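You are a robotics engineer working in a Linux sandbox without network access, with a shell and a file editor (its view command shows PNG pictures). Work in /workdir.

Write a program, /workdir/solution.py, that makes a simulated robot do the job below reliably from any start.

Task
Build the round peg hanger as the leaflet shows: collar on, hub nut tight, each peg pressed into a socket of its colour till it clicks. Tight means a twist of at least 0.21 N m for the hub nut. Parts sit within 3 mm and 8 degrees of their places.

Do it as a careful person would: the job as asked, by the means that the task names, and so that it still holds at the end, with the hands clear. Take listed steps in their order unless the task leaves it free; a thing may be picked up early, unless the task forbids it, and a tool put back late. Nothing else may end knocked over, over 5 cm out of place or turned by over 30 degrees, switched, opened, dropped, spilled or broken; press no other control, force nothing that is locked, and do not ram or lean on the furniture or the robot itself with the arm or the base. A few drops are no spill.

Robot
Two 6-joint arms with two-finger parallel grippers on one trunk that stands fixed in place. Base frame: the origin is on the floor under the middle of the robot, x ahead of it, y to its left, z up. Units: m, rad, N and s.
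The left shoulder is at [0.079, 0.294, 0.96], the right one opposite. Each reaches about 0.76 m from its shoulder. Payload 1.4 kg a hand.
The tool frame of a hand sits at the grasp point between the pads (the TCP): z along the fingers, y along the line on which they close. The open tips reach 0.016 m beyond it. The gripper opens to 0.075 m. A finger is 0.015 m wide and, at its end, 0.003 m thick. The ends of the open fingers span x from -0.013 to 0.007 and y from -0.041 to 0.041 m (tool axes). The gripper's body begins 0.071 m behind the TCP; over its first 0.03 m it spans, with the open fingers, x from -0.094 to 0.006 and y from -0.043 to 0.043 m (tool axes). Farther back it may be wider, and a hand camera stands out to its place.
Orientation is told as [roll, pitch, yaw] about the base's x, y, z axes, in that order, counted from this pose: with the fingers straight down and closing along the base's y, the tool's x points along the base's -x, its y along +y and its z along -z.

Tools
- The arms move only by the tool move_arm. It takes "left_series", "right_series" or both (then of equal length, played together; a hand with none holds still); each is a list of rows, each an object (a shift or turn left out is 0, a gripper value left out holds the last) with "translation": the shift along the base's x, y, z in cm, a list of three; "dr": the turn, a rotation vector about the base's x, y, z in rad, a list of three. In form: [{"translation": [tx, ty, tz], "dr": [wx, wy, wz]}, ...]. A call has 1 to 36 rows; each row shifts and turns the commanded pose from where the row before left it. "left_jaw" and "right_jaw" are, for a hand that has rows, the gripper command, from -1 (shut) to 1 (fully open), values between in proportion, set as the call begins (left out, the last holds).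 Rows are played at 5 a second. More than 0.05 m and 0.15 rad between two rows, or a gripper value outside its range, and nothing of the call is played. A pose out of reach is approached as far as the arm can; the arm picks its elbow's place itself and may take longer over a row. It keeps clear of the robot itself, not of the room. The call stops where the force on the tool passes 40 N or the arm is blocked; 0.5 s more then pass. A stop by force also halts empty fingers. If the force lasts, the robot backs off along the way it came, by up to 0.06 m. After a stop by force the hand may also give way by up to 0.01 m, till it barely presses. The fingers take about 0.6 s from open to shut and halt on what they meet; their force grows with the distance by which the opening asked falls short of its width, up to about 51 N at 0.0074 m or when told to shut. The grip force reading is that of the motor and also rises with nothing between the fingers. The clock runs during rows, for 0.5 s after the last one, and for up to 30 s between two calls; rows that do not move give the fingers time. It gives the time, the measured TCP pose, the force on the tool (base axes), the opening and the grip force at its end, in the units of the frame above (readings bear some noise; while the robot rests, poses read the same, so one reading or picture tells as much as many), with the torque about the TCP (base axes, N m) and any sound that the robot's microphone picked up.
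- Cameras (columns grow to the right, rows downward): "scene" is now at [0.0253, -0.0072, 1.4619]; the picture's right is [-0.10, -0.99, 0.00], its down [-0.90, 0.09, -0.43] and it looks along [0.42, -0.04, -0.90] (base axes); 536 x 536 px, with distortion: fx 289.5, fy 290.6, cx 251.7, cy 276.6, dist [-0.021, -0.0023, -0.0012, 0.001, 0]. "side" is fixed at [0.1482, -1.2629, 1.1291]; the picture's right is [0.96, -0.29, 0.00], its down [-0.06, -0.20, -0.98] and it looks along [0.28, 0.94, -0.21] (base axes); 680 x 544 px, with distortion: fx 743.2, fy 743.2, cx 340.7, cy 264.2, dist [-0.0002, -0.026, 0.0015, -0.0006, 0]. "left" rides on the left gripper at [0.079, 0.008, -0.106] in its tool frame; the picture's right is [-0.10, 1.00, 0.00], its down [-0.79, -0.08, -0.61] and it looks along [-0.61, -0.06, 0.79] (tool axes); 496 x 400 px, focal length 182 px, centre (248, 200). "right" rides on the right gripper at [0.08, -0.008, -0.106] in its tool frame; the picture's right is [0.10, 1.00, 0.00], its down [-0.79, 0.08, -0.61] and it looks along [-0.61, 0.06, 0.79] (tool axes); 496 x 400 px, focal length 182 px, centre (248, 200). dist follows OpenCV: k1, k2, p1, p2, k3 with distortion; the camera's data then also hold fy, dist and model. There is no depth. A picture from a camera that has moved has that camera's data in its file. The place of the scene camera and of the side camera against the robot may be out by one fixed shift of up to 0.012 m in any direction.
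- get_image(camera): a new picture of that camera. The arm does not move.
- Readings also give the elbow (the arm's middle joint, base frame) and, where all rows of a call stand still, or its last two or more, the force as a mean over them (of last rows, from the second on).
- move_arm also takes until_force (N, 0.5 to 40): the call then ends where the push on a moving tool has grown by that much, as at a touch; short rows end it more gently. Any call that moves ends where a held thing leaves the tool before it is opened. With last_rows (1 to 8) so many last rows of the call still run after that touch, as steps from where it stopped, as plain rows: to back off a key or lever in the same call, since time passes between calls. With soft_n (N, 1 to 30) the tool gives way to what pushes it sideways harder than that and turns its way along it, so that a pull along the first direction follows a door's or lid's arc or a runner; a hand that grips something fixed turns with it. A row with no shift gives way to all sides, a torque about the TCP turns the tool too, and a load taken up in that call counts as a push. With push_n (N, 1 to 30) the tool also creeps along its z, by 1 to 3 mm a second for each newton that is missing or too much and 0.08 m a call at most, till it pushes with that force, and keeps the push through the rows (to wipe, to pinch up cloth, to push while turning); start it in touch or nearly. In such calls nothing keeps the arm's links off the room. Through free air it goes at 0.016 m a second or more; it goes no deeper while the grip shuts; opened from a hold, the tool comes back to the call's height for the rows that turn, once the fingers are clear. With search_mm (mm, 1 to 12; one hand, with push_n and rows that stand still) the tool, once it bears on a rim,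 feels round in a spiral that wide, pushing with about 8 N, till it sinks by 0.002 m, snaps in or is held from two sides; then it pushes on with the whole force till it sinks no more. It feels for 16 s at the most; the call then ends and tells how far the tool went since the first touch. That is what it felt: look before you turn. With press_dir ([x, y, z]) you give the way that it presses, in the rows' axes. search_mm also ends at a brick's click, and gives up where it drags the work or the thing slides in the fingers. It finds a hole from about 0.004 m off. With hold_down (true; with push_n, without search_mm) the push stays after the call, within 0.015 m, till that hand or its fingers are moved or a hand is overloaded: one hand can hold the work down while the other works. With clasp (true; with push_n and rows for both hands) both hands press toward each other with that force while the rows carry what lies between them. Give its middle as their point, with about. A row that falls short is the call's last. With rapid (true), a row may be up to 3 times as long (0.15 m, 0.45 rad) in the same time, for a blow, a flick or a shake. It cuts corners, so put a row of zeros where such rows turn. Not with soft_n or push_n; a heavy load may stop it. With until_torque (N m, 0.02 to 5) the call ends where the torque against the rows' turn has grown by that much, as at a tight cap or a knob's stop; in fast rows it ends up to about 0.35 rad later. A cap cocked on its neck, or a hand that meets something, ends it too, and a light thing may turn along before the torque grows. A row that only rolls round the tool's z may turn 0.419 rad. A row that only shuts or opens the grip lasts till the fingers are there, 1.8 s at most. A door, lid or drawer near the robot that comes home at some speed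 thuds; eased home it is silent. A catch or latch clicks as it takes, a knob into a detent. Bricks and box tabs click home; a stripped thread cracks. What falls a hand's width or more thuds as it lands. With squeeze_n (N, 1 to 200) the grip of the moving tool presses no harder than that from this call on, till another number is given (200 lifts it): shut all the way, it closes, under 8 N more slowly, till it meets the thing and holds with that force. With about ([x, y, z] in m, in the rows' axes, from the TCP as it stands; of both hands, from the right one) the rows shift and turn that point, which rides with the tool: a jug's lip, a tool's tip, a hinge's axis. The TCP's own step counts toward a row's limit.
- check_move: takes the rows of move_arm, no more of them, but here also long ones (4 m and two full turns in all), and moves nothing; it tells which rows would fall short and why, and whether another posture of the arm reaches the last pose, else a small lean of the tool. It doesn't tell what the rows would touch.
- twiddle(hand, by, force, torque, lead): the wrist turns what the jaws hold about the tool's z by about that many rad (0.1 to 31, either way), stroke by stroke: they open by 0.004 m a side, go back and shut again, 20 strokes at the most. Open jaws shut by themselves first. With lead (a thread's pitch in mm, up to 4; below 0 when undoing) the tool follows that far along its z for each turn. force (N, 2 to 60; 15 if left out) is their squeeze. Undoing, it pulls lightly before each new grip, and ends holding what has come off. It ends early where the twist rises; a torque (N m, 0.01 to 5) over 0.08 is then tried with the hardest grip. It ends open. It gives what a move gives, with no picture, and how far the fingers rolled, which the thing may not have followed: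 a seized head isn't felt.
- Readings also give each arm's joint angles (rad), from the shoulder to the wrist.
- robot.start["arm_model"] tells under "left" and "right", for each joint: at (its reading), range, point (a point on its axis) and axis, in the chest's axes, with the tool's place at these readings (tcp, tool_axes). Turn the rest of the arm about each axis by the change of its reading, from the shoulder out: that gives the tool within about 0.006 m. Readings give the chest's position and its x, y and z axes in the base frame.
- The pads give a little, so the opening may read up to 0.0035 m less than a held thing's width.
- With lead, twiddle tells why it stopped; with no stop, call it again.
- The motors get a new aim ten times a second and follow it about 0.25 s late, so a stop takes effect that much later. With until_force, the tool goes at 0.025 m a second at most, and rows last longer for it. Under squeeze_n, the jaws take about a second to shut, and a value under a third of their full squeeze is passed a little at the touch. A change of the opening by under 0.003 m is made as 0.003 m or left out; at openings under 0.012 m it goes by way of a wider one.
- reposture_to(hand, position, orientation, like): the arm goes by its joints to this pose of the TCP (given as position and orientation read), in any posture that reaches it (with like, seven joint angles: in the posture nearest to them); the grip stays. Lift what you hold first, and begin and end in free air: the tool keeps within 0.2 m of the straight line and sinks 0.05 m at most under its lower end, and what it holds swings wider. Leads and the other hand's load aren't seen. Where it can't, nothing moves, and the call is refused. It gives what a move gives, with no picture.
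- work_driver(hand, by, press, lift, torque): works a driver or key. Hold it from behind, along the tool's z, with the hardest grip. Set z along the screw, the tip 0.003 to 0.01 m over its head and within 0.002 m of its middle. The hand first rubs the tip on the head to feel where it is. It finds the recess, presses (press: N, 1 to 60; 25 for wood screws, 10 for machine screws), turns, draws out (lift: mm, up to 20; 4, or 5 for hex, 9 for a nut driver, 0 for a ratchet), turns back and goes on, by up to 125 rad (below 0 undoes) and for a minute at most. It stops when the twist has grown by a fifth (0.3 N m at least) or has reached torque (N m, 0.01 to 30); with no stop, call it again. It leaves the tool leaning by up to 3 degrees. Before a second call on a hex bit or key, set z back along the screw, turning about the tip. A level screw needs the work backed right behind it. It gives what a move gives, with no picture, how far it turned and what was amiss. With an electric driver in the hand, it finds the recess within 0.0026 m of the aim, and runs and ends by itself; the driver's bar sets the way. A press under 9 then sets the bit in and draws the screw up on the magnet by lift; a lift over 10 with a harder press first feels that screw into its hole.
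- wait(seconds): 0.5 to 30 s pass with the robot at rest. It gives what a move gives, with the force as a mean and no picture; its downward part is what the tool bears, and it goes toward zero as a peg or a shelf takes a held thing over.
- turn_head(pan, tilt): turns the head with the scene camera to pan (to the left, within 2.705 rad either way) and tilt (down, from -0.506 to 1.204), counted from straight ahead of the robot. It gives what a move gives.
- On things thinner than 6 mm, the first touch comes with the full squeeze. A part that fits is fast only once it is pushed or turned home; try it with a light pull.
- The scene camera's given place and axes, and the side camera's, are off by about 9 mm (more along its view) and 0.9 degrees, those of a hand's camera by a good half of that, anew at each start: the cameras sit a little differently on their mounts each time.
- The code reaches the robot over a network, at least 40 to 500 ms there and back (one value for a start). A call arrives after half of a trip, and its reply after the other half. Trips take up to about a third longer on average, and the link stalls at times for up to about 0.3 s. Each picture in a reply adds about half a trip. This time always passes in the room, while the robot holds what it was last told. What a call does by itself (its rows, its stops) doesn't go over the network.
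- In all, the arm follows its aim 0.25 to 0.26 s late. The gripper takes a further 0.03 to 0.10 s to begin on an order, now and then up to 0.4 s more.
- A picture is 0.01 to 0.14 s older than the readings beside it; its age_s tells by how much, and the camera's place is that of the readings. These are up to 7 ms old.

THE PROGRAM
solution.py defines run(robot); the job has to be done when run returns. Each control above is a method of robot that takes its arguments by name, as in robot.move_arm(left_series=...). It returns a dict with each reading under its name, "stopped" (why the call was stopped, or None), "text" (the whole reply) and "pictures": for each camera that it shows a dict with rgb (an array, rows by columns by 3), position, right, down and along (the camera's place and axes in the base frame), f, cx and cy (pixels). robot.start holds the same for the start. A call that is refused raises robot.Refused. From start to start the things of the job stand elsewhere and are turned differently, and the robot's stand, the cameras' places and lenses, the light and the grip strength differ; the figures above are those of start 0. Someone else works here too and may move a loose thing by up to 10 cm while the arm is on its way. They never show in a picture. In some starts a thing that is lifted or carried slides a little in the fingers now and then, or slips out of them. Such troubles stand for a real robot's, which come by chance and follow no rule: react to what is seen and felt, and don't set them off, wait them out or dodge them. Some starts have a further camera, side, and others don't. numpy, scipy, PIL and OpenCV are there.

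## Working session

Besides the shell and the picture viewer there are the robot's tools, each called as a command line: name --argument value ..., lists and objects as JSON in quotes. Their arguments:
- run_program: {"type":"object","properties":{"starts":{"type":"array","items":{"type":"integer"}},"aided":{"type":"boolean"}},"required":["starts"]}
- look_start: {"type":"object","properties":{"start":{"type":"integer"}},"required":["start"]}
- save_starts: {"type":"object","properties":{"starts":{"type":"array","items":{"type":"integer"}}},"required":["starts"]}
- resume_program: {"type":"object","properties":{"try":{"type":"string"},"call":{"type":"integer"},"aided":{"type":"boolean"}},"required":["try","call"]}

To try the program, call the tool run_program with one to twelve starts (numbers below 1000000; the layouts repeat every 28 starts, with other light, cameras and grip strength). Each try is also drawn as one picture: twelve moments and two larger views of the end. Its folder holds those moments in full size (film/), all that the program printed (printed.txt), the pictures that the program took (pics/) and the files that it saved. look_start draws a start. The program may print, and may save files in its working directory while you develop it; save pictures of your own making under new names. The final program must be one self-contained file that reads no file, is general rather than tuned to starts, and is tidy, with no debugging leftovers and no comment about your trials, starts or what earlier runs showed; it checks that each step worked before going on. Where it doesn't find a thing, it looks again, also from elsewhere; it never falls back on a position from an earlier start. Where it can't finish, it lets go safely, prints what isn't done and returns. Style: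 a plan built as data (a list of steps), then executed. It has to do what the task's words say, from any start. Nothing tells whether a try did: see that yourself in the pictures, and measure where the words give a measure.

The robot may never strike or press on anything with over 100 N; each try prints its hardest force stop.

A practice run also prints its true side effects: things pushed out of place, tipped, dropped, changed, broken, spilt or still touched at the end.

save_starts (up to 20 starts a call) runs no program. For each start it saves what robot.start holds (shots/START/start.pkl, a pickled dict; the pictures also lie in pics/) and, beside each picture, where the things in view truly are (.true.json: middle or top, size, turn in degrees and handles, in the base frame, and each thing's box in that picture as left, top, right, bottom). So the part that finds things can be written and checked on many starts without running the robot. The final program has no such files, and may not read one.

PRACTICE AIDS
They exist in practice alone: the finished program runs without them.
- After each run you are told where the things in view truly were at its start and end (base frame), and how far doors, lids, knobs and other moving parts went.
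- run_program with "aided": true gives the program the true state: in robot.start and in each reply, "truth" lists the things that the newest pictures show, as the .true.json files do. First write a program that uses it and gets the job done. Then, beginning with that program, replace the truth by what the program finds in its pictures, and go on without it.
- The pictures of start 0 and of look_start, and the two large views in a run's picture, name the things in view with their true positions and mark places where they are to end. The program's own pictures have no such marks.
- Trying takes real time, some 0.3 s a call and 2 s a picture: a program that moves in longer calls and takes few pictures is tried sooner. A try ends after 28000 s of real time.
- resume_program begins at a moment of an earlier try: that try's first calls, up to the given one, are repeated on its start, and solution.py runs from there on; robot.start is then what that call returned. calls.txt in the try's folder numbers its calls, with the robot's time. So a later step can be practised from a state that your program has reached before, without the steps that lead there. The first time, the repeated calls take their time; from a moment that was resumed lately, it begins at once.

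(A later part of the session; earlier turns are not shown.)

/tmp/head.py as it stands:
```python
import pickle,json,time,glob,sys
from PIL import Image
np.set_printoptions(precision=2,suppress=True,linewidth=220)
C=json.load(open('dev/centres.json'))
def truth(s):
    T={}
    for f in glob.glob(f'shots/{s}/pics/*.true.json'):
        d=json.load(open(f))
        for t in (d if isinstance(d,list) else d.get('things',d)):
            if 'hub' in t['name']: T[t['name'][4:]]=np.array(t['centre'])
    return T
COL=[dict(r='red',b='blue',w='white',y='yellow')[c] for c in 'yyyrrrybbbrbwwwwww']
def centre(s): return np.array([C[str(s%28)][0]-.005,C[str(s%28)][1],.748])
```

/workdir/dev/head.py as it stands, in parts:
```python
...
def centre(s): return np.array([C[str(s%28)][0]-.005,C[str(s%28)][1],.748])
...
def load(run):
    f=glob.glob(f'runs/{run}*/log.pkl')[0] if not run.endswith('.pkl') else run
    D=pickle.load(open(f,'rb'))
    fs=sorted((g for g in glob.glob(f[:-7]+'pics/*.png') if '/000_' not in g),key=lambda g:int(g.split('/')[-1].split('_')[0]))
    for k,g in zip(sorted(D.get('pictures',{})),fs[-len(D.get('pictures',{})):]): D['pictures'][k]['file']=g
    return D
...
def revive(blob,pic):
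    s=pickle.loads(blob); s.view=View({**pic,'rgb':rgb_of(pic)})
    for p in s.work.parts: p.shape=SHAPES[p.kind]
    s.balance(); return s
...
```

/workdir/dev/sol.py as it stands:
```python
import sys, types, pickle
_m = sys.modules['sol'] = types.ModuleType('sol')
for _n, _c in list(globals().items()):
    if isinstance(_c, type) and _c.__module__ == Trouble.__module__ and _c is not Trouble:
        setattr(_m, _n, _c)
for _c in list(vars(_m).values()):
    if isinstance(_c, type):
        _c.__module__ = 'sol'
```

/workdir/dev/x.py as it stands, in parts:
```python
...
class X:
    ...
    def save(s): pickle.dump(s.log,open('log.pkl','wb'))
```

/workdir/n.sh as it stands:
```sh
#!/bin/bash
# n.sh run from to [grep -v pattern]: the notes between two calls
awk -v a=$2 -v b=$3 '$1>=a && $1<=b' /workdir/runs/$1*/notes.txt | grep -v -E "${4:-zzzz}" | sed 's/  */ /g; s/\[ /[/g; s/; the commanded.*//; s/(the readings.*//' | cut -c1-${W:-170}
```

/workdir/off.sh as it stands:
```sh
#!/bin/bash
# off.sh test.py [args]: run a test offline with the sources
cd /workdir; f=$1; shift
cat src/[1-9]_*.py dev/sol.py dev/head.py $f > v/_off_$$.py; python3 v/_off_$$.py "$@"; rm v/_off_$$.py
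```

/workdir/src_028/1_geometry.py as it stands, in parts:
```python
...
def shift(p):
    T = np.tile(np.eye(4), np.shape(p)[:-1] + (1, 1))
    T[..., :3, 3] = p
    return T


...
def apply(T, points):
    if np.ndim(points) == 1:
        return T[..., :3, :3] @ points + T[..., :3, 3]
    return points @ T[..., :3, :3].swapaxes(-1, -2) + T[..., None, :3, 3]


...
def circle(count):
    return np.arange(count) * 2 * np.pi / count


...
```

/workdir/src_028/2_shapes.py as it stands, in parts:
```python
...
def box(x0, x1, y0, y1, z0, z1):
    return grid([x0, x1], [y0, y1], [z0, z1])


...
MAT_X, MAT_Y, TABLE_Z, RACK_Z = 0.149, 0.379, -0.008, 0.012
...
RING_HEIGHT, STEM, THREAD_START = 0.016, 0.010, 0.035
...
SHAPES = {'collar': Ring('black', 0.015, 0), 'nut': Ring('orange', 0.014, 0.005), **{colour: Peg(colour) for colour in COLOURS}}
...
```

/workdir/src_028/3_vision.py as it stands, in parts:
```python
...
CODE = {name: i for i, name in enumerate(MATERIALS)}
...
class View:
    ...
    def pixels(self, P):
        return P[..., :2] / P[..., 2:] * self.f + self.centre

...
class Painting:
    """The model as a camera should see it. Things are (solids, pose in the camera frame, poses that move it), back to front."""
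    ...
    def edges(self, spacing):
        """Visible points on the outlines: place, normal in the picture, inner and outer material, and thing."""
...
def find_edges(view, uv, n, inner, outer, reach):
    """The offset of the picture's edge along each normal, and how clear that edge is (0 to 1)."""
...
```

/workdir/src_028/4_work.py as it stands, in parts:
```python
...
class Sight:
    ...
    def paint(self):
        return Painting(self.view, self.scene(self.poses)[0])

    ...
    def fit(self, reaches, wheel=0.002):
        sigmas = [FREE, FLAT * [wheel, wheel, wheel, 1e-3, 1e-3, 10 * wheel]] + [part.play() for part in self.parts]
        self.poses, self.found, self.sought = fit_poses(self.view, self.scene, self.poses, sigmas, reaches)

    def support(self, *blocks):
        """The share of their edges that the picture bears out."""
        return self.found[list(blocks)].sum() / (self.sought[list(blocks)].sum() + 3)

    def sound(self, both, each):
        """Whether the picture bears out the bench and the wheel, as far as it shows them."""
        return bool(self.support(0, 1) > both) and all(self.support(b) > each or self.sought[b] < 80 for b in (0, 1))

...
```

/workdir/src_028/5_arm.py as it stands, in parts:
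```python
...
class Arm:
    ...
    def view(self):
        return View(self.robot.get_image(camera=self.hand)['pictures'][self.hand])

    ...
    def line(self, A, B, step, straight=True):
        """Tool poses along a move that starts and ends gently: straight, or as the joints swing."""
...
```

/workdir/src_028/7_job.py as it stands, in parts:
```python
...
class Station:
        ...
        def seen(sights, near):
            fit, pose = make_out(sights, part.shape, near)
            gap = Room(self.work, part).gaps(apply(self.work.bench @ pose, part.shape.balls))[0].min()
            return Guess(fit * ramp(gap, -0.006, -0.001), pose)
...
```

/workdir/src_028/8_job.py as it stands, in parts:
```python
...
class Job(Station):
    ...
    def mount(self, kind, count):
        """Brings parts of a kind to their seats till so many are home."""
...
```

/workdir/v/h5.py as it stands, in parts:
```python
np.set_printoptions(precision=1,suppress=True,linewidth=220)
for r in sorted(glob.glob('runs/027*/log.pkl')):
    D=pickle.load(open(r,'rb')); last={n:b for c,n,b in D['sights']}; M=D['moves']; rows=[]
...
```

```bash
cd /workdir && ./n.sh 028_start545 615 760 "look|nudge" | head -90; cat v/show.py
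```

```text
616 1148 off [1.9 0. 1.2] lean [0.4 -0.4]
618 1152 off [-0. -0.3 -1.2] lean [1. -0.3]
620 1157 reply move_arm {'heard': 'snap'}
620 1157 press 14.0 snap [-0.1, -0.3, 4.5]
623 1160 seat blue 10 high 0.4 fit 0.63
623 1160 == blue peg 4
623 1160 way blue left cost 0.7 [5. 332. 12.] to wheel 7 tilt 10 hold [-3. 0. 47.5]
633 1179 grip width 13.5 [-0.8 -1.4 -1.6 5.7 -15. -11.2]
638 1189 in hand 0.63 0.67 [-10. -0.3 220. ] aside 0.5
640 1192 off [0.8 -2.5 3.9] lean [0.1 -0. ]
642 1194 off [1.3 -1.7 3.8] lean [0. -0.2]
644 1197 off [-1.4 2.4 -4.2] lean [0.8 -1.1]
646 1202 press 14.0 [4.0, -7.9, 5.4]
647 1202 off [-0.9 1.9 -5.1] lean [0.4 -0.3]
647 1202 pressed [-0.9 1.9 4.9]
649 1206 press 20.0 [-0.5, 0.4, 5.2]
650 1206 off [-0.9 1.9 -5. ] lean [0.3 -0.1]
650 1206 pressed [-0.9 1.9 5. ]
652 1211 press 26.0 [0.6, -0.7, 4.6]
653 1211 off [-1. 1.7 -5. ] lean [0.4 -0.2]
653 1211 pressed [-1. 1.7 5. ]
655 1216 press 31.0 [0.5, -2.0, 3.7]
656 1216 off [-0.9 1.8 -5. ] lean [0.2 -0. ]
656 1216 pressed [-0.9 1.8 5. ]
658 1219 lifted 1.11
658 1219 in hand 0.67 0.72 [-3. 2. 30.] aside 0.2
660 1222 off [2.9 -3.3 5.6] lean [-0.6 0.6]
662 1224 off [2.4 -2.7 5.8] lean [-0.7 0.2]
664 1226 off [3.1 -3.6 6.1] lean [-0.9 0.3]
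666 1228 off [0.9 -1.7 7.1] lean [-0.3 -0.1]
668 1231 off [-1.3 0.7 -4.9] lean [0.6 -1.4]
670 1236 press 14.0 [4.6, -6.8, 5.6]
671 1236 off [-1.2 0.7 -5. ] lean [0.4 0. ]
671 1236 pressed [-1.2 0.7 5. ]
673 1240 press 20.0 [-1.9, 2.8, 5.3]
674 1240 off [-1.1 0.3 -5.2] lean [0.3 0. ]
674 1240 pressed [-1.1 0.3 4.8]
676 1246 press 26.0 [-0.5, 0.0, 4.5]
677 1246 off [-1.2 0.2 -5.1] lean [0.1 0.2]
677 1246 pressed [-1.2 0.2 4.9]
679 1250 press 31.0 [-1.6, 2.4, 3.5]
680 1250 off [-1.2 0.6 -5. ] lean [0.4 -0.3]
680 1250 pressed [-1.2 0.6 5. ]
682 1253 lifted 1.00
682 1253 in hand 0.71 0.75 [1.5 -2. -30. ] aside 0.0
684 1256 off [0.6 -0.5 5.3] lean [0.2 0.1]
686 1258 off [1.7 -2.3 5.1] lean [-0. 0.4]
688 1261 off [-1.5 1.8 -5.1] lean [0.9 -0.8]
690 1266 press 14.0 [-0.3, 2.2, 4.5]
691 1266 off [-1.4 1.9 -5. ] lean [0.4 -0.4]
691 1266 pressed [-1.4 1.9 5. ]
693 1271 press 20.0 [-0.7, 1.0, 4.8]
694 1271 off [-1.3 1.5 -5.4] lean [0.2 -0.4]
694 1271 pressed [-1.3 1.5 4.6]
696 1275 press 26.0 [1.2, -1.7, 4.7]
697 1275 off [-1.3 1.6 -5.2] lean [0.5 -0.2]
697 1275 pressed [-1.3 1.6 4.8]
699 1280 press 31.0 [1.6, -2.3, 4.1]
700 1280 off [-1.4 1.7 -5.2] lean [0.5 -0.2]
700 1280 pressed [-1.4 1.7 4.8]
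702 1283 lifted 0.97
702 1283 in hand 0.67 0.72 [2. -2.5 -35. ] aside 0.0
704 1286 off [1.4 -2.2 6.9] lean [-0.7 0.2]
706 1289 off [-0.2 0.4 -4.8] lean [0.1 -0.9]
708 1294 press 14.0 [3.1, -3.8, 6.1]
709 1294 off [-0.6 0.4 -4.5] lean [0.5 0.3]
709 1294 pressed [-0.6 0.4 5.5]
711 1298 press 20.0 [6.0, -6.5, 6.3]
712 1298 off [-0.6 0.4 -4.3] lean [0.5 0.4]
712 1298 pressed [-0.6 0.4 5.7]
714 1303 press 26.0 [-1.6, 4.5, 4.6]
715 1303 off [-0.5 0.1 -4.6] lean [0.1 -0.1]
715 1303 pressed [-0.5 0.1 5.4]
717 1308 press 31.0 [-0.2, -0.2, 5.3]
718 1308 off [-0.5 0.1 -4.6] lean [0.1 -0.1]
718 1308 pressed [-0.5 0.1 5.4]
720 1311 lifted 1.06
720 1311 in hand 0.70 0.71 [5.1 -6.5 -65. ] aside 0.2
722 1314 off [1.1 2. 4.6] lean [0.4 -0.3]
724 1316 off [1.6 -2.5 4.1] lean [-0.1 0.2]
726 1318 off [1. -1.6 4.2] lean [-0.2 -0.1]
728 1321 off [-1.6 1.7 -5.1] lean [0.6 -1.2]
730 1326 press 14.0 [-4.3, 6.5, 5.9]
731 1326 off [-1.6 2.1 -4.8] lean [0.2 -0.3]
731 1326 pressed [-1.6 2.1 5.2]
733 1330 press 20.0 [-1.4, 2.5, 5.2]
734 1330 off [-1.7 2.3 -4.4] lean [0.5 -0.3]
734 1330 pressed [-1.7 2.3 5.6]
736 1335 press 26.0 [-2.2, 3.3, 7.0]
737 1335 off [-1.8 2.1 -4.6] lean [0.4 -0.3]
# show.py run radius_mm cols calls... : crops round the held part (or the TCP) with the model's outline
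D=load(sys.argv[1]); rad=float(sys.argv[2])/1000; cols=int(sys.argv[3]); last={n:b for c,n,b in D['sights']}; ims=[]; size=1280//cols
for n in map(int,sys.argv[4:]):
    n=min((k for k in last if k is not None and k>=n)); s=revive(last[n],D['pictures'][n]); part=[p for p in s.work.parts if s.arm is not None and p.on is s.arm]
    if rad>0 and s.arm is not None:
        w=s.view.window(apply(s.arm.mount@part[0].pose,part[0].shape.middle*.5) if part else apply(s.arm.mount,np.array([0,0,.02])),rad)
    else: w=s.view
    k=size/w.w; im=cv2.resize(np.clip(w.rgb*110/max(np.median(w.rgb),60),0,255).astype(np.uint8),None,fx=k,fy=k,interpolation=cv2.INTER_CUBIC)
    things=[(a,T,[0] if b or a[0][0] not in('hand','unknown') else []) for a,T,b in s.scene(s.poses)[0]]
    for u,v in (w.pixels(Painting(w,things).edges(2)[0])+.5)*k-.5: im[int(round(v)),int(round(u))]=(255,0,255) if rad<=0 else (255,255,255)
    cv2.putText(im,'%d'%n,(1,11),0,.45,(255,255,0)); ims.append(im)
sheet(ims,'v/a.png',cols)
```

```bash
cd /workdir && ./off.sh v/tr.py 3.5 027 2>&1 | tail -40; ./n.sh 028_start545 623 640 ; ./n.sh 028_start556 745 765
```

```text
# runs/027_start504
749 blu (-2 -2 2|1/0) (-3 -2 1|1/0) (-2 -3 0|1/0) (-2 -1 -1|0/1)
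# runs/027_start507
63 nut (-0 -1 0|7/1) (1 0 -0|7/0) (0 1 0|1/0) (0 2 -0|1/0) (1 1 0|0/1)
# runs/027_start508
531 red (0 2 -0|0/1) (-3 4 -1|1/0) (-0 1 1|1/0) (-0 1 1|1/1) (0 1 1|1/0)
# runs/027_start509
# runs/027_start511
# runs/027_start513
67 nut (1 5 -0|98/89) (1 3 1|98/90) (1 -1 1|2/2) (0 -1 1|3/1) (-0 -1 1|3/1)
540 yel (-5 -4 2|2/0) (-4 -0 2|1/1) (-2 1 2|1/0) (-1 0 1|2/1) (0 2 -0|0/1)
# runs/027_start518
59 nut (0 2 -1|5/1) (0 3 -1|4/0) (-0 0 0|1/1) (-1 0 0|0/0) (-0 -0 0|1/1)
# runs/027_start519
896 blu (-2 -3 2|2/1) (-3 -2 3|1/0) (-3 -2 2|1/0) (-3 -2 2|1/0) (-3 -2 2|1/0)
# runs/027_start524
740 blu (-2 -4 2|2/1) (-4 -3 4|2/1) (-3 -3 4|1/1) (-4 -3 3|1/1) (-1 1 -0|1/1)
# runs/027_start525
# runs/027_start529
56 nut (-1 3 1|85/91) (-1 1 -1|84/91) (-1 -0 0|1/2) (-1 0 1|1/0) (-0 -0 1|1/1)
# runs/027_start530
375 red (4 4 -4|1/1) (-5 1 2|2/0) (-6 1 3|1/0) (-1 1 0|3/2) (-6 1 2|2/1)
165 median [0.07 0.2  0.15 1.   0.41] mad [0.58 0.95 0.46 0.   0.28]
623 1160 look 0 [591 395] [708 503] jump [0.6 -0.7 -1.9] wheel [-1.9 -0.4 13. ]
623 1160 seat blue 10 high 0.4 fit 0.63
623 1160 == blue peg 4
623 1160 way blue left cost 0.7 [5. 332. 12.] to wheel 7 tilt 10 hold [-3. 0. 47.5]
626 1169 look 0 [527 199] [535 282] jump [0.3 -1.5 2.8] wheel [-2.9 -0.2 16.9]
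628 1172 look 0 [549 127] [607 200] jump [-0.6 -2. 0.9] wheel [-2.4 -1.7 19.7]
630 1176 nudge [0.6 0.9 -1.7] -> [1.7 -0. 1.7]
631 1177 nudge [1.7 -0. 1.7] -> [1. -0.5 1.7]
633 1179 look 0 [561 91] [628 158] jump [0.5 1.8 -0.2] wheel [-1.6 -3.2 21.2]
633 1179 grip width 13.5 [-0.8 -1.4 -1.6 5.7 -15. -11.2]
636 1186 look 0 [786 266] [828 350] jump [1.1 0.1 -3.8] wheel [-2.2 0.6 14.7]
638 1189 look 0 [631 220] [715 362] jump [0.7 1.8 -3.2] wheel [-1.4 3.4 9.4]
638 1189 in hand 0.63 0.67 [-10. -0.3 220. ] aside 0.5
640 1192 look 0 [639 203] [712 347] jump [-0.1 0.4 0. ] wheel [-1.4 4.7 9.1]
640 1192 off [0.8 -2.5 3.9] lean [0.1 -0. ]
745 1156 reply move_arm {'heard': 'snap'}
745 1156 press 14.0 snap [-2.1, 0.4, 5.0]
748 1159 look 0 [624 385] [706 525] jump [-0.2 0.5 0. ] wheel [-8.2 1.8 -15.8]
748 1159 seat blue 10 high 0.0 fit 0.57
748 1159 == blue peg 4
748 1159 way blue left cost 0.3 [5. 332. 12.] to wheel 7 tilt 20 hold [-2.8 0. 47. ]
751 1168 look 0 [453 216] [473 269] jump [-1.7 -1.1 2.3] wheel [-8.6 1.5 -14.6]
753 1171 look 0 [555 146] [614 186] jump [0.3 -0.3 0.3] wheel [-8.5 1.4 -14. ]
755 1173 nudge [0.5 -2.2 -0.6] -> [-0.1 -0.5 -0.6]
757 1175 look 0 [540 121] [630 169] jump [-0. -1.7 -0.1] wheel [-8.6 1.4 -13.7]
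757 1175 grip width 12.9 [1.1 -0.2 0.8 -7.2 1.7 -4.5]
760 1181 look 0 [707 288] [827 390] jump [4.8 6. -3.8] wheel [-7.3 4.9 -17.1]
762 1184 look 0 [598 196] [684 355] jump [2.6 1.1 -2.1] wheel [-6.6 6.6 -24.9]
762 1184 in hand 0.57 0.65 [-2.6 0.3 5. ] aside -0.2
764 1186 look 0 [586 191] [675 356] jump [-0.9 -1.9 0.1] wheel [-6.6 6.7 -24.4]
764 1186 off [0.4 -1.9 4.2] lean [0. -0.1]
```

```bash
cd /workdir && ./off.sh v/show.py 028_start545 0 2 625 627 633 636
```

```text
(no output)
```

View /workdir/v/a.png

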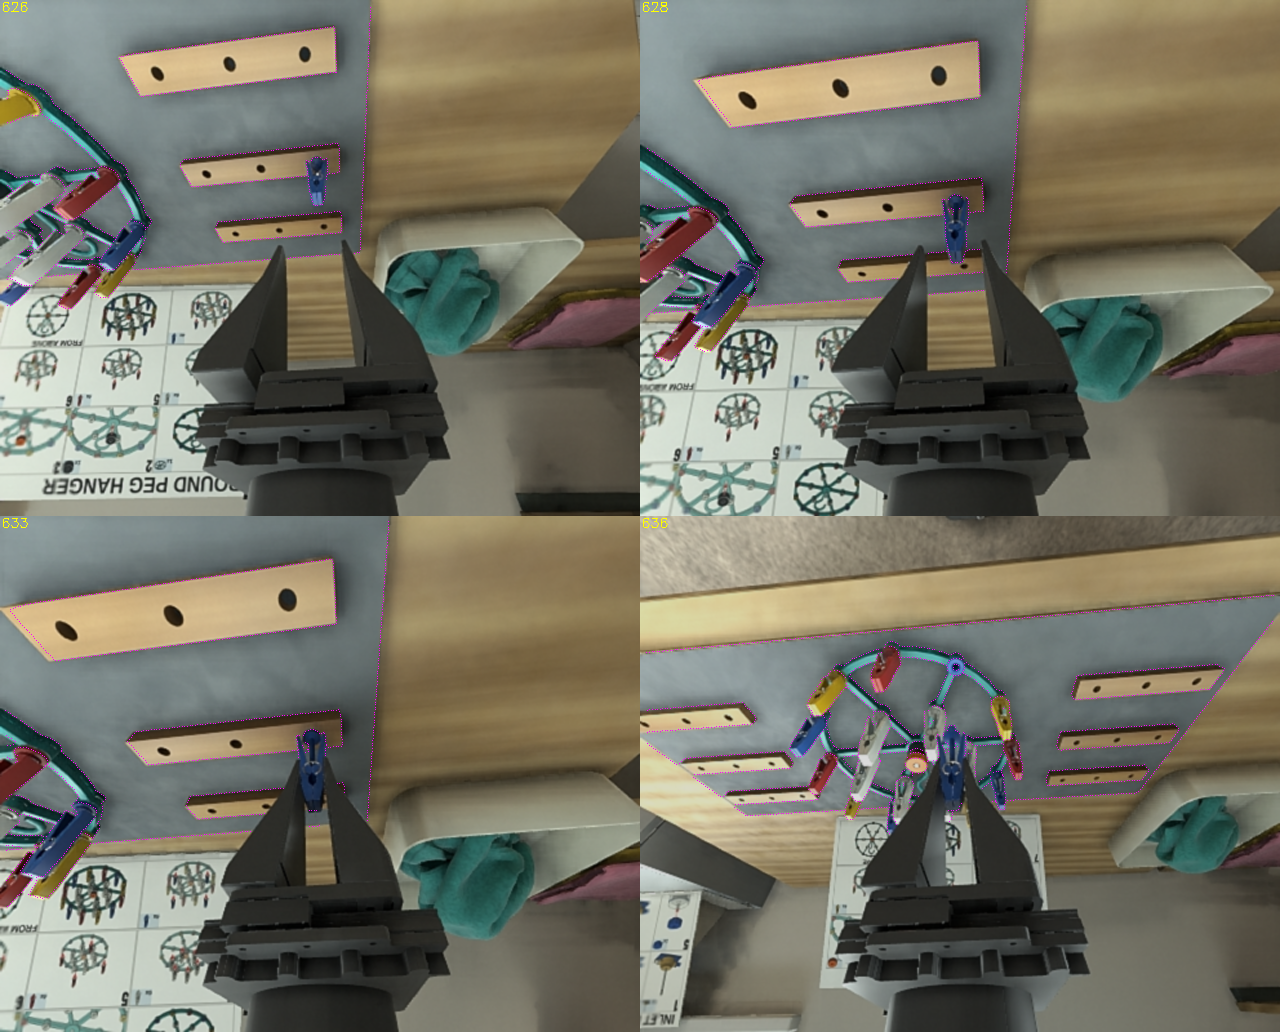

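```bash
cd /workdir && ./off.sh v/show.py 028_start545 0 1 644 && cat src/3_vision.py | sed -n 1,215p
```

```text
# ---------------------------------------------------------------- pictures

# The look of each material against the mat: red-green, yellow-blue and brightness.
MATERIALS = {'unknown': (0, 0, 0), 'mat': (0, 0, 0), 'wood': (.11, .18, .04), 'teal': (-.27, -.05, 0), 'red': (.38, .20, -.03),
             'yellow': (.06, .28, .08), 'blue': (-.11, -.27, -.03), 'white': (0, .01, .12), 'hole': (0, 0, -.14),
             'steel': (0, 0, .06), 'face': (0, 0, .06), 'orange': (.28, .28, .04), 'black': (0, 0, -.22), 'hand': (0, 0, -.16)}
CODE = {name: i for i, name in enumerate(MATERIALS)}
LOOK = np.array(list(MATERIALS.values()))
VARIABLE = [CODE[name] for name in ('white', 'steel', 'face', 'hand')]
NEAR = 0.012


def ramp(x, x0, x1):
    return np.clip((x - x0) / (x1 - x0), 0, 1)


class View:
    """An undistorted picture with its pinhole data and the look of each pixel."""

    def __init__(self, picture):
        rgb = np.ascontiguousarray(picture['rgb'])
        self.f = float(picture['f'])
        self.centre = np.array([picture['cx'], picture['cy']]) - 0.5
        if 'dist' in picture:
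            old, new = (np.array([[self.f, 0, self.centre[0]], [0, fy, self.centre[1]], [0, 0, 1]]) for fy in (picture['fy'], self.f))
            rgb = cv2.undistort(rgb, old, np.array(picture['dist'], float), None, new)
        self.rgb = cv2.GaussianBlur(rgb.astype(np.float32), (0, 0), 0.6)
        self.h, self.w = rgb.shape[:2]
        axes = Rotation.from_matrix(np.array([picture['right'], picture['down'], picture['along']]).T)
        self.told = twist(np.r_[picture['position'], axes.as_rotvec()])
        self.balance(np.zeros((self.h, self.w), bool))

    def balance(self, mat):
        """Takes the colour of the pixels that show the mat as neutral."""
        pixels = self.rgb[mat]
        pixels = pixels[pixels.max(1) < 245]
        grey = np.full(3, 120.0)
        if len(pixels) > 200:
            total = pixels.sum(1, keepdims=True) + 1
            grey = np.median(pixels / total, axis=0) * np.median(total)
        r, g, b = np.moveaxis((self.rgb + 4) / (grey + 4).astype(np.float32), -1, 0)
        total = r + g + b
        self.look = np.dstack([(r - g) / (total + 0.15), (r + g - 2 * b) / (2 * total + 0.3), 0.2 * np.log(total / 3)])

    def window(self, P, radius):
        """The part of the picture around a point in the camera's frame."""
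        half = min(int(radius * self.f / max(P[2], NEAR)), self.h // 2)
        u, v = np.clip(np.round(self.pixels(P)) - half, 0, [self.w - 2 * half, self.h - 2 * half]).astype(int)
        window = copy.copy(self)
        window.rgb, window.look = (image[v:v + 2 * half, u:u + 2 * half] for image in (self.rgb, self.look))
        window.centre, window.h, window.w = self.centre - [u, v], 2 * half, 2 * half
        return window

    def pixels(self, P):
        return P[..., :2] / P[..., 2:] * self.f + self.centre

    def rays(self, uv):
        return np.concatenate([(uv - self.centre) / self.f, np.ones(uv.shape[:-1] + (1,))], -1)

    def on_plane(self, uv, T):
        """The points (camera frame) where the pixels' rays meet the xy plane of T."""
        rays = self.rays(uv)
        return rays * (T[:3, 3] @ T[:3, 2] / (rays @ T[:3, 2]))[..., None]


def sample(image, uv):
    uv = uv.astype(np.float32)
    return cv2.remap(image, uv[..., 0], uv[..., 1], cv2.INTER_LINEAR)


def likeness(look, material):
    """How much pixels look like a material, from 0 to 1."""
    red, yellow, bright = np.moveaxis(look, -1, 0)
    strength = np.hypot(red, yellow)
    if material == 'black':
        return ramp(bright, -0.10, -0.17) * ramp(strength, 0.16, 0.10)
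    if material == 'white':
        return ramp(bright, 0.03, 0.07) * ramp(strength, 0.10, 0.06)
    weak, strong, width = {'wood': (0.04, 0.2, 0.25), 'teal': (0.04, 0.12, 0.5), 'blue': (0.06, 0.14, 0.4), 'red': (0.08, 0.2, 0.22),
                           'yellow': (0.1, 0.2, 0.2), 'orange': (0.2, 0.3, 0.22)}[material]
    off = np.angle((red + 1j * yellow) / complex(*MATERIALS[material][:2]))
    return (ramp(strength, weak, strong) * np.exp(-0.5 * (off / width) ** 2)).astype(np.float32)


def outline(view, P):
    """Corners (camera frame) and pixels of a convex solid's silhouette."""
    ahead = P[:, 2] > NEAR
    if not ahead.all():
        if not ahead.any():
            return None
        a, b = P[ahead][:, None], P[~ahead][None]
        P = np.vstack([P[ahead], (a + (b - a) * (NEAR - a[..., 2:]) / (b[..., 2:] - a[..., 2:])).reshape(-1, 3)])
    uv = view.pixels(P)
    if (uv.max(0) < -40).any() or (uv.min(0) > [view.w + 40, view.h + 40]).any():
        return None
    hull = cv2.convexHull(uv.astype(np.float32), returnPoints=False)[:, 0]
    return (P[hull], uv[hull]) if len(hull) > 2 else None


class Painting:
    """The model as a camera should see it. Things are (solids, pose in the camera frame, poses that move it), back to front."""

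    def __init__(self, view, things):
        self.view, self.things = view, things
        self.solid = np.zeros((2 * view.h, 2 * view.w), np.int32)
        material, owner, self.corners = [0], [-1], [None]
        for k, (solids, T, _) in enumerate(things):
            for name, points in solids:
                shape = outline(view, apply(T, points))
                if shape is not None:
                    cv2.fillConvexPoly(self.solid, np.round((shape[1] * 2 + 0.5) * 8).astype(np.int32), len(owner), shift=3)
                    material.append(CODE[name]), owner.append(k), self.corners.append(shape[0])
        self.material, self.owner = np.array(material), np.array(owner)

    def materials(self):
        return self.material[self.solid[::2, ::2]]

    def moved_by(self, block):
        """The pixels of the things that a pose moves."""
        return np.array([block in thing[2] for thing in self.things] + [False])[self.owner][self.solid[::2, ::2]]

    def edges(self, spacing):
        """Visible points on the outlines: place, normal in the picture, inner and outer material, and thing."""
        view, material = self.view, self.material
        chosen = [i for i, k in enumerate(self.owner) if i and self.things[k][2]]
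        if not chosen:
            return np.zeros((0, 3)), np.zeros((0, 2)), *np.zeros((3, 0), int)
        A = np.vstack([self.corners[i] for i in chosen])
        B = np.vstack([np.roll(self.corners[i], -1, 0) for i in chosen])
        index = np.concatenate([np.full(len(self.corners[i]), i) for i in chosen])
        a, along = view.pixels(A), view.pixels(B) - view.pixels(A)
        length = norm(along, axis=1) + 1e-9
        ends = np.cumsum(length)
        at = np.arange(spacing / 2, ends[-1], spacing)
        e = np.searchsorted(ends, at)
        t = (1 - (ends[e] - at) / length[e])[:, None]
        uv = a[e] + along[e] * t
        P = view.rays(uv) / ((1 - t) / A[e, 2:] + t / B[e, 2:])
        n = along[e][:, ::-1] * [1, -1] / length[e, None]
        keep = ((uv > 4) & (uv < [view.w - 5, view.h - 5])).all(1)
        P, uv, n, index = P[keep], uv[keep], n[keep], index[e][keep]
        within, inner, outer, beyond = (self.solid[tuple(np.round((uv + d * n) * 2 + 0.5).astype(int).T[::-1])]
                                        for d in (-1.8, -0.8, 1.0, 2.2))
        own, other = material[index], material[outer]
        keep = ((inner == index) & (outer < index) & (other != own) & (material[beyond] == other) & (material[within] == own)
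                & (own > 0) & ((other > 0) | (own != CODE['wood'])))
        return P[keep], n[keep], own[keep], other[keep], self.owner[index][keep]


def edge_strength(step, inner, outer):
    """How well steps in look (one row an edge) agree with the materials on the two sides."""
    expected = LOOK[inner] - LOOK[outer]
    size = norm(expected, axis=1, keepdims=True) + 1e-6
    score = np.einsum('ntc,nc->nt', step, expected / size) / np.maximum(size, 0.1)
    anything = (inner != CODE['hole']) & (np.isin(outer, [0, CODE['face']]) | np.isin(inner, VARIABLE))
    score[anything] = norm(step[anything], axis=2) / 0.12
    return score


def find_edges(view, uv, n, inner, outer, reach):
    """The offset of the picture's edge along each normal, and how clear that edge is (0 to 1)."""
    t = spread(reach + 3, 0.5)
    look = sample(view.look, uv[:, None] + n[:, None] * t[:, None])
    score, t = edge_strength(look[:, :-6] - look[:, 6:], inner, outer), t[3:-3]
    near = np.tanh(1.5 * score) * np.exp(-0.5 * (t / (1.3 * reach)) ** 2) + 0.05 * np.minimum(score, 3)
    best, rows = np.argmax(np.where(np.abs(t) <= reach, near, -9), 1), np.arange(len(uv))
    fine = spread(2.5, 0.5)
    rgb = sample(view.rgb, uv[:, None] + n[:, None] * (t[best, None] + fine)[..., None])
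    slope = np.einsum('ntc,nc->nt', rgb[:, :-2] - rgb[:, 2:], rgb[:, 1] - rgb[:, -2])
    peak = 1 + np.argmax(slope[:, 1:-1], 1)
    before, top, after = (slope[rows, peak + k] for k in (-1, 0, 1))
    between = np.clip(0.5 * (after - before) / np.maximum(2 * top - before - after, 1e-6), -1, 1)
    return t[best] + fine[peak + 1] + 0.5 * between, ramp(score[rows, best], 0.15, 0.6)


def edge_jacobian(view, P, n, T):
    """How the edges' offsets change when the thing at T (camera frame) moves by a twist in its own frame."""
    g = np.column_stack([n, -(n * P[:, :2]).sum(1) / P[:, 2]]) * view.f / P[:, 2:] @ T[:3, :3]
    return np.hstack([g, np.cross(apply(inv(T), P), g)])


def fit_poses(view, scene, poses, sigmas, reaches, priors=None):
    """Fits several poses to the picture at once. Gives them, and how many of each one's edges were found and sought.

    scene(poses) gives the things to paint, and for each pose the frame that it sets.
    """
    priors = poses if priors is None else priors
    stiff = np.diag(np.concatenate(sigmas) ** -2.0)
    found = sought = np.zeros(len(poses))
    for reach in reaches:
        things, frames = scene(poses)
        P, n, inner, outer, owner = Painting(view, things).edges(2.5)
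        if len(P) < 8:
            break
        offset, clear = find_edges(view, view.pixels(P), n, inner, outer, reach)
        trust = np.minimum(P[:, 2] / 0.1, 1)
        moved = np.array([[b in thing[2] for b in range(len(poses))] for thing in things])[owner]
        J = np.hstack([edge_jacobian(view, P, n, T) * moved[:, b, None] for b, T in enumerate(frames)])
        J, offset = J * trust[:, None], offset * trust
        off = np.concatenate([untwist(inv(prior) @ T) for prior, T in zip(priors, poses)])
        x = np.zeros(len(off))
        for scale in np.geomspace(reach, max(0.2 * reach, 0.5), 8):
            weight = clear / (1 + ((offset - J @ x) / scale) ** 2) ** 2
            x = np.linalg.solve(J.T @ (J * weight[:, None]) + stiff, J.T @ (weight * offset) - stiff @ off)
        poses = [T @ twist(step) for T, step in zip(poses, x.reshape(-1, 6))]
        block = np.array([max(thing[2], default=0) for thing in things])[owner]
        found = np.bincount(block, trust ** 2 * (clear > 0.3) * (np.abs(offset - J @ x) < 0.9), len(poses))
        sought = np.bincount(block, trust ** 2, len(poses))
    return poses, found, sought


def match_colours(view, things, block, floor, frame, stages):
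    """The move, within a frame, that best lays the colours of what a pose moves over those of the picture.

    Each stage is a list of twists to try after the best one so far.
```

View /workdir/v/a.png

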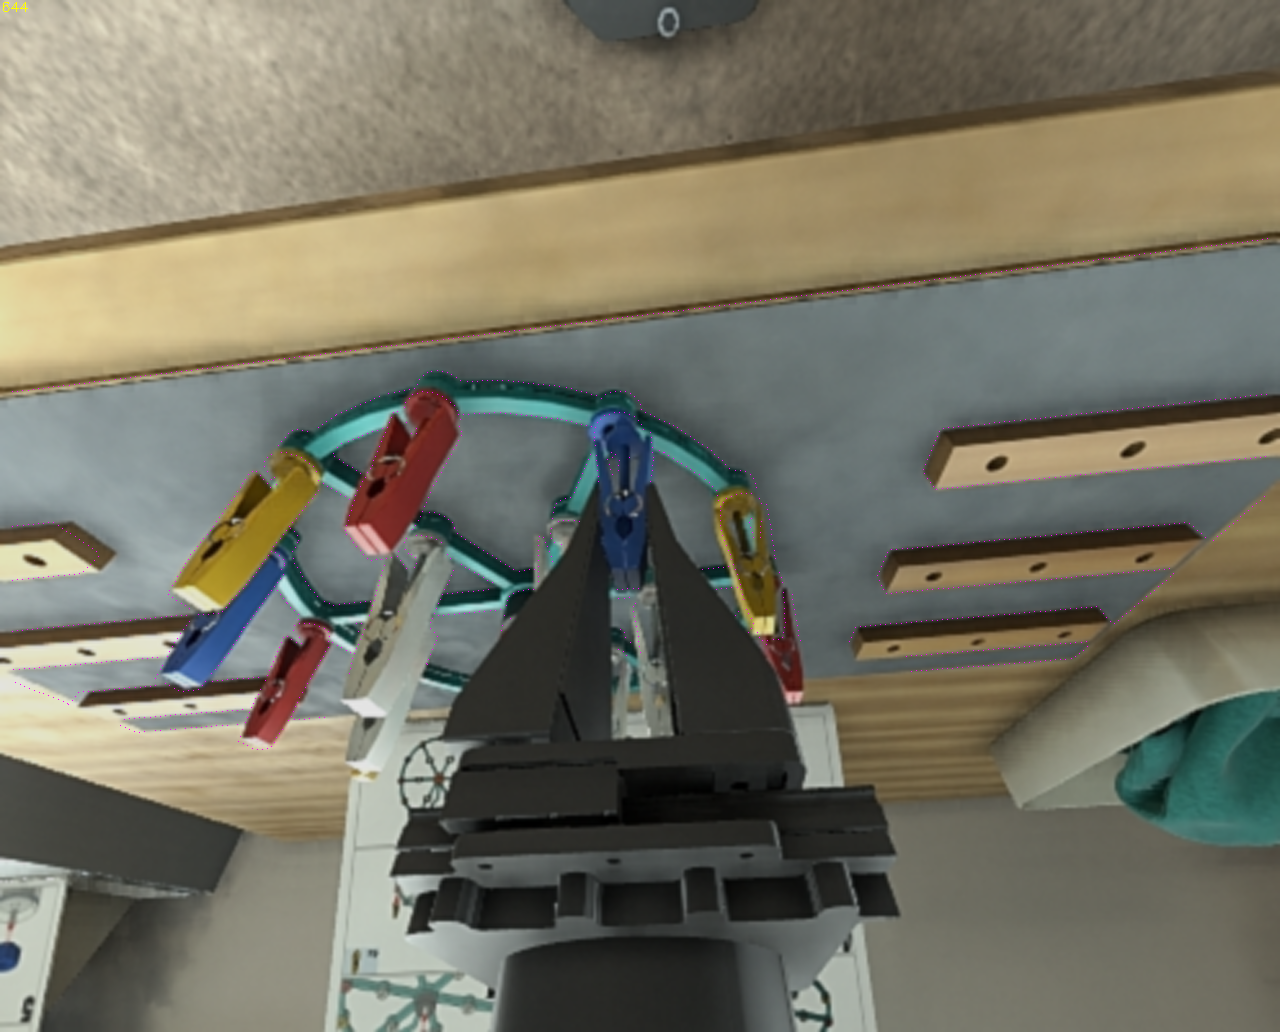

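```bash
cd /workdir && cat > v/k1.py <<'EOF'
# k1.py run call : residuals of the edges in one sight
D=load(sys.argv[1]); n=int(sys.argv[2]); last={k:b for c,k,b in D['sights']}; s=revive(last[n],D['pictures'][n])
print('camera',inv(s.poses[0])[:3,3]*1000)
k=4; im=cv2.resize(np.clip(s.view.rgb,0,255).astype(np.uint8),None,fx=k,fy=k,interpolation=cv2.INTER_CUBIC)
P,nn,i,o,ow=s.paint().edges(2.5); uv=s.view.pixels(P); off,clear=find_edges(s.view,uv,nn,i,o,3)
for (u,v),d,c,m in zip((uv+.5)*k-.5,off,clear,nn):
    cv2.circle(im,(int(round(u)),int(round(v))),1,(255,0,255) if c>.3 else (0,0,0),-1)
    if c>.3 and abs(d)>.6: cv2.line(im,(int(round(u)),int(round(v))),(int(u+m[0]*d*k*3),int(v+m[1]*d*k*3)),(255,255,0),1)
Image.fromarray(im[300:1200]).save('v/a.png')
EOF
./off.sh v/k1.py 028_start545 644
```

```text
camera [-216.01   82.1   158.41]
```

View /workdir/v/a.png

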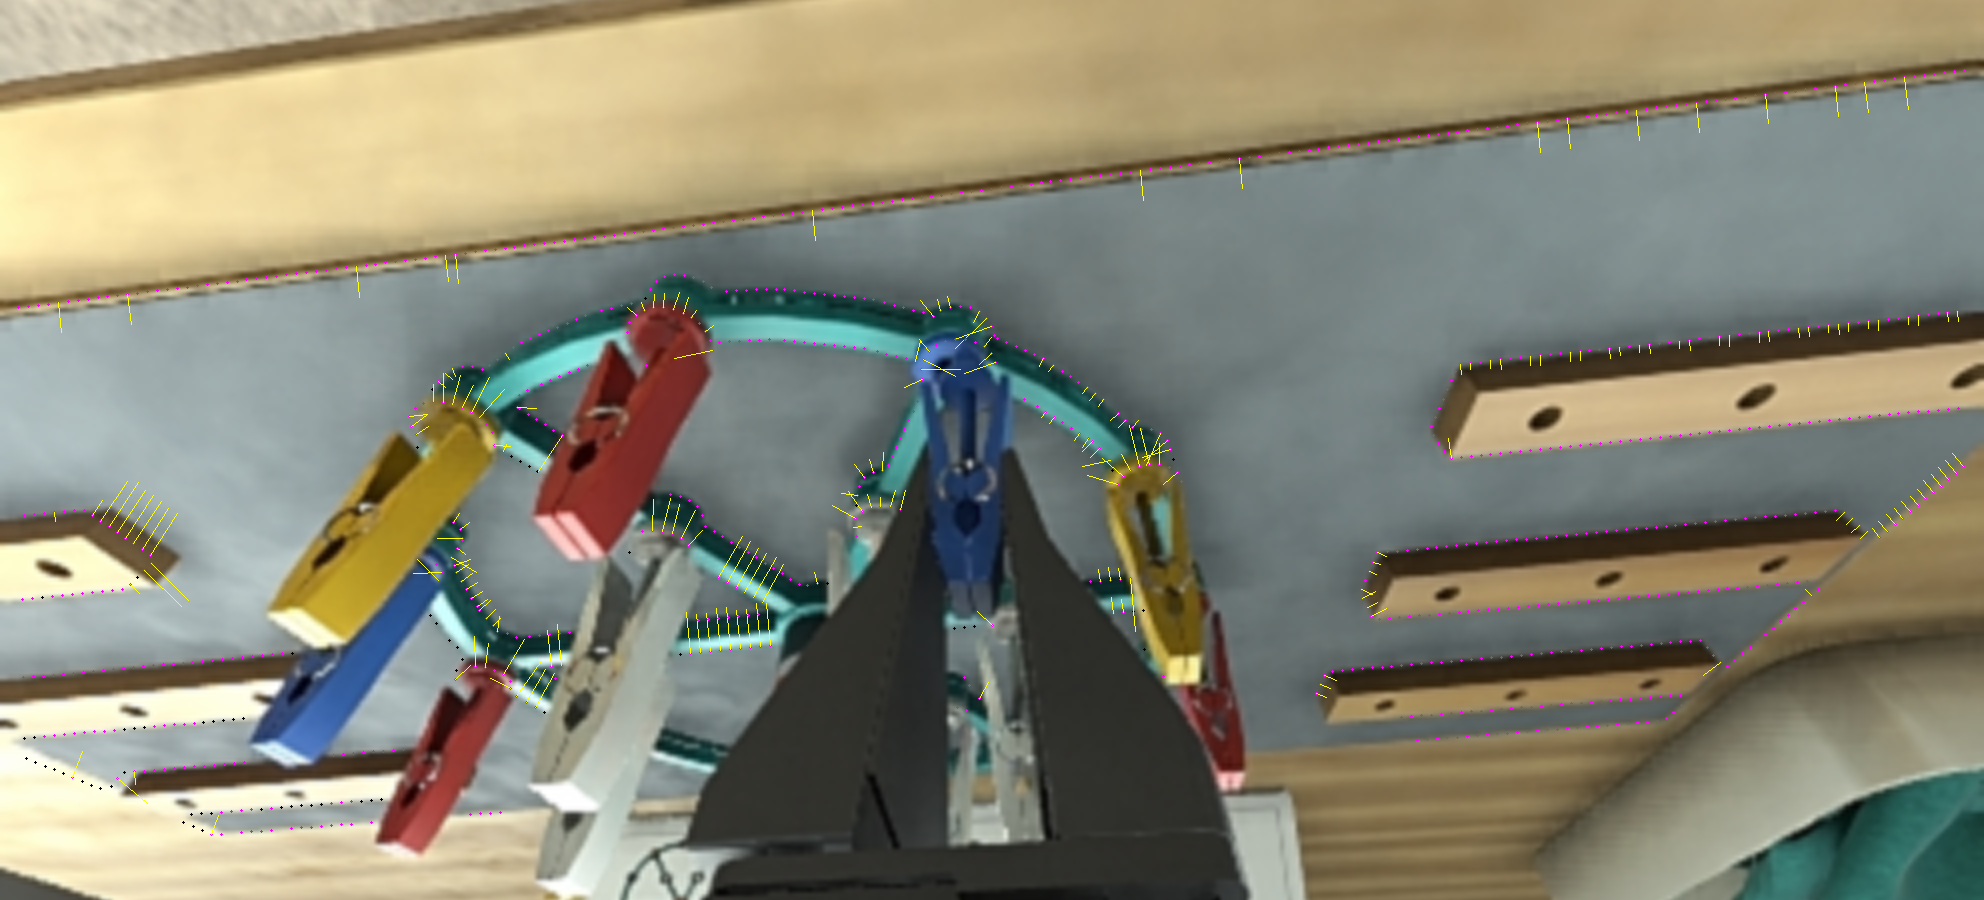

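```bash
cd /workdir && nproc && cat off.sh && cat > v/k2.py <<'EOF'
# k2.py : collects sights with a held peg and its truth
out=[]
for d in sorted(glob.glob('runs/027*')+glob.glob('runs/028*')):
    D=load(d+'/log.pkl'); L=int(d.split('start')[1]); last={n:b for c,n,b in D['sights'] if n is not None}; seen={}
    for n,b in last.items():
        if n not in D.get('truth',{}): continue
        s=pickle.loads(b); part=[p for p in s.work.parts if p.on is s.arm and s.arm is not None]
        if not part or not s.sound(.5,.3) or part[0].kind in('nut','collar'): continue
        p=part[0]; sh=SHAPES[p.kind]; T=shift(centre(L))@inv(s.poses[0])@s.arm.mount@p.pose
        mid=apply(T,[0,0,(sh.top-STEM)/2]); t=min(D['truth'][n],key=lambda t:norm(np.array(t['centre'])-mid)); e=(np.array(t['centre'])-mid)*1000
        k=s.work.parts.index(p); seen[k]=seen.get(k,0)+1
        if norm(e)>9.5 or seen[k] not in (2,3): continue
        out.append((L,n,b,D['pictures'][n],np.array(t['centre'])))
    del D
pickle.dump(out,open('v/heldpegs.pkl','wb')); print(len(out))
EOF
time ./off.sh v/k2.py
```

```text
2
#!/bin/bash
# off.sh test.py [args]: run a test offline with the sources
cd /workdir; f=$1; shift
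cat src/[1-9]_*.py dev/sol.py dev/head.py $f > v/_off_$$.py; python3 v/_off_$$.py "$@"; rm v/_off_$$.py
524
real	0m1.799s
user	0m1.843s
sys	0m0.117s
```

```bash
cd /workdir && cat > v/k3.py <<'EOF'
# k3.py variants : refits the collected sights
S=pickle.load(open('v/heldpegs.pkl','rb'))
B0=list(BENCH); edges0=Painting.edges
def run_variant(name):
    global BENCH
    side=box(-MAT_X, MAT_X, -MAT_Y, MAT_Y, TABLE_Z, 0)
    BENCH=list(B0); Painting.edges=edges0
    if name=='solid': BENCH[1]=('mat',side)
    if name in('skip','skipw'):
        BENCH.insert(1,('unknown',side if name=='skip' else box(-MAT_X-.0006, MAT_X+.0006, -MAT_Y-.0006, MAT_Y+.0006, TABLE_Z, 0)))
        def e(self,sp):
            P,n,i,o,w=edges0(self,sp); k=~((i==CODE['mat'])&(o==0)); return P[k],n[k],i[k],o[k],w[k]
        Painting.edges=e
    R=[]
    for L,n,b,pic,t in S:
        s=revive(b,pic); cam=inv(s.poses[0])[:3,3]
        if name!='stored': s.poses[1]=s.work.wheel; s.fit((4,2.5,2,2))
        p=[p for p in s.work.parts if p.on is s.arm][0]; T=shift(centre(L))@inv(s.poses[0])@s.arm.mount@p.pose
        R.append(np.r_[L,n,cam*1000,(t-apply(T,[0,0,(p.shape.top-STEM)/2]))*1000,s.support(0),s.support(1),s.poses[1][:2,3]*1000])
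    R=np.array(R); np.save('v/k3_%s.npy'%name,R)
    for a,b in ((-400,-190),(-190,-160),(-160,-120),(-120,400)):
        m=(R[:,2]>=a)&(R[:,2]<b); print(name,a,b,m.sum(),'mean',R[m,5:8].mean(0),'sd',R[m,5:8].std(0),'>3:',(norm(R[m,5:8],axis=1)>3).sum(),'sup',R[m,8:10].mean(0),flush=True)
for v in sys.argv[1:]: run_variant(v)
EOF
(./off.sh v/k3.py stored solid > v/o1.txt &  ./off.sh v/k3.py skip skipw > v/o2.txt; wait); cat v/o1.txt v/o2.txt
```

```text
stored -400 -190 98 mean [-0.99  0.04  0.68] sd [1.57 1.47 1.51] >3: 31 sup [0.79 0.69]
stored -190 -160 34 mean [0.19 0.31 0.06] sd [0.54 0.86 0.62] >3: 1 sup [0.84 0.76]
stored -160 -120 91 mean [0.22 0.27 0.08] sd [0.55 0.87 0.54] >3: 2 sup [0.88 0.77]
stored -120 400 301 mean [-0.02  0.06  0.04] sd [0.87 0.86 0.62] >3: 9 sup [0.93 0.8 ]
solid -400 -190 98 mean [ 1.09  0.18 -0.  ] sd [0.99 1.4  0.75] >3: 13 sup [0.82 0.71]
solid -190 -160 34 mean [ 0.99  0.31 -0.18] sd [0.79 0.97 0.54] >3: 1 sup [0.79 0.75]
solid -160 -120 91 mean [0.24 0.28 0.07] sd [0.54 0.88 0.53] >3: 2 sup [0.88 0.77]
solid -120 400 301 mean [-0.02  0.06  0.04] sd [0.91 0.86 0.62] >3: 9 sup [0.93 0.8 ]
skip -400 -190 98 mean [0.03 0.19 0.3 ] sd [0.49 0.94 0.51] >3: 3 sup [0.87 0.71]
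skip -190 -160 34 mean [0.12 0.19 0.07] sd [0.45 0.72 0.55] >3: 0 sup [0.85 0.76]
skip -160 -120 91 mean [0.23 0.25 0.07] sd [0.55 0.85 0.53] >3: 2 sup [0.88 0.77]
skip -120 400 301 mean [-0.02  0.06  0.04] sd [0.91 0.86 0.63] >3: 9 sup [0.93 0.8 ]
skipw -400 -190 98 mean [0.03 0.19 0.31] sd [0.48 0.94 0.51] >3: 3 sup [0.87 0.71]
skipw -190 -160 34 mean [0.12 0.21 0.07] sd [0.45 0.71 0.55] >3: 0 sup [0.86 0.76]
skipw -160 -120 91 mean [0.21 0.18 0.03] sd [0.54 0.82 0.51] >3: 2 sup [0.89 0.77]
skipw -120 400 301 mean [-0.03  0.06  0.04] sd [0.91 0.85 0.63] >3: 9 sup [0.93 0.8 ]
```

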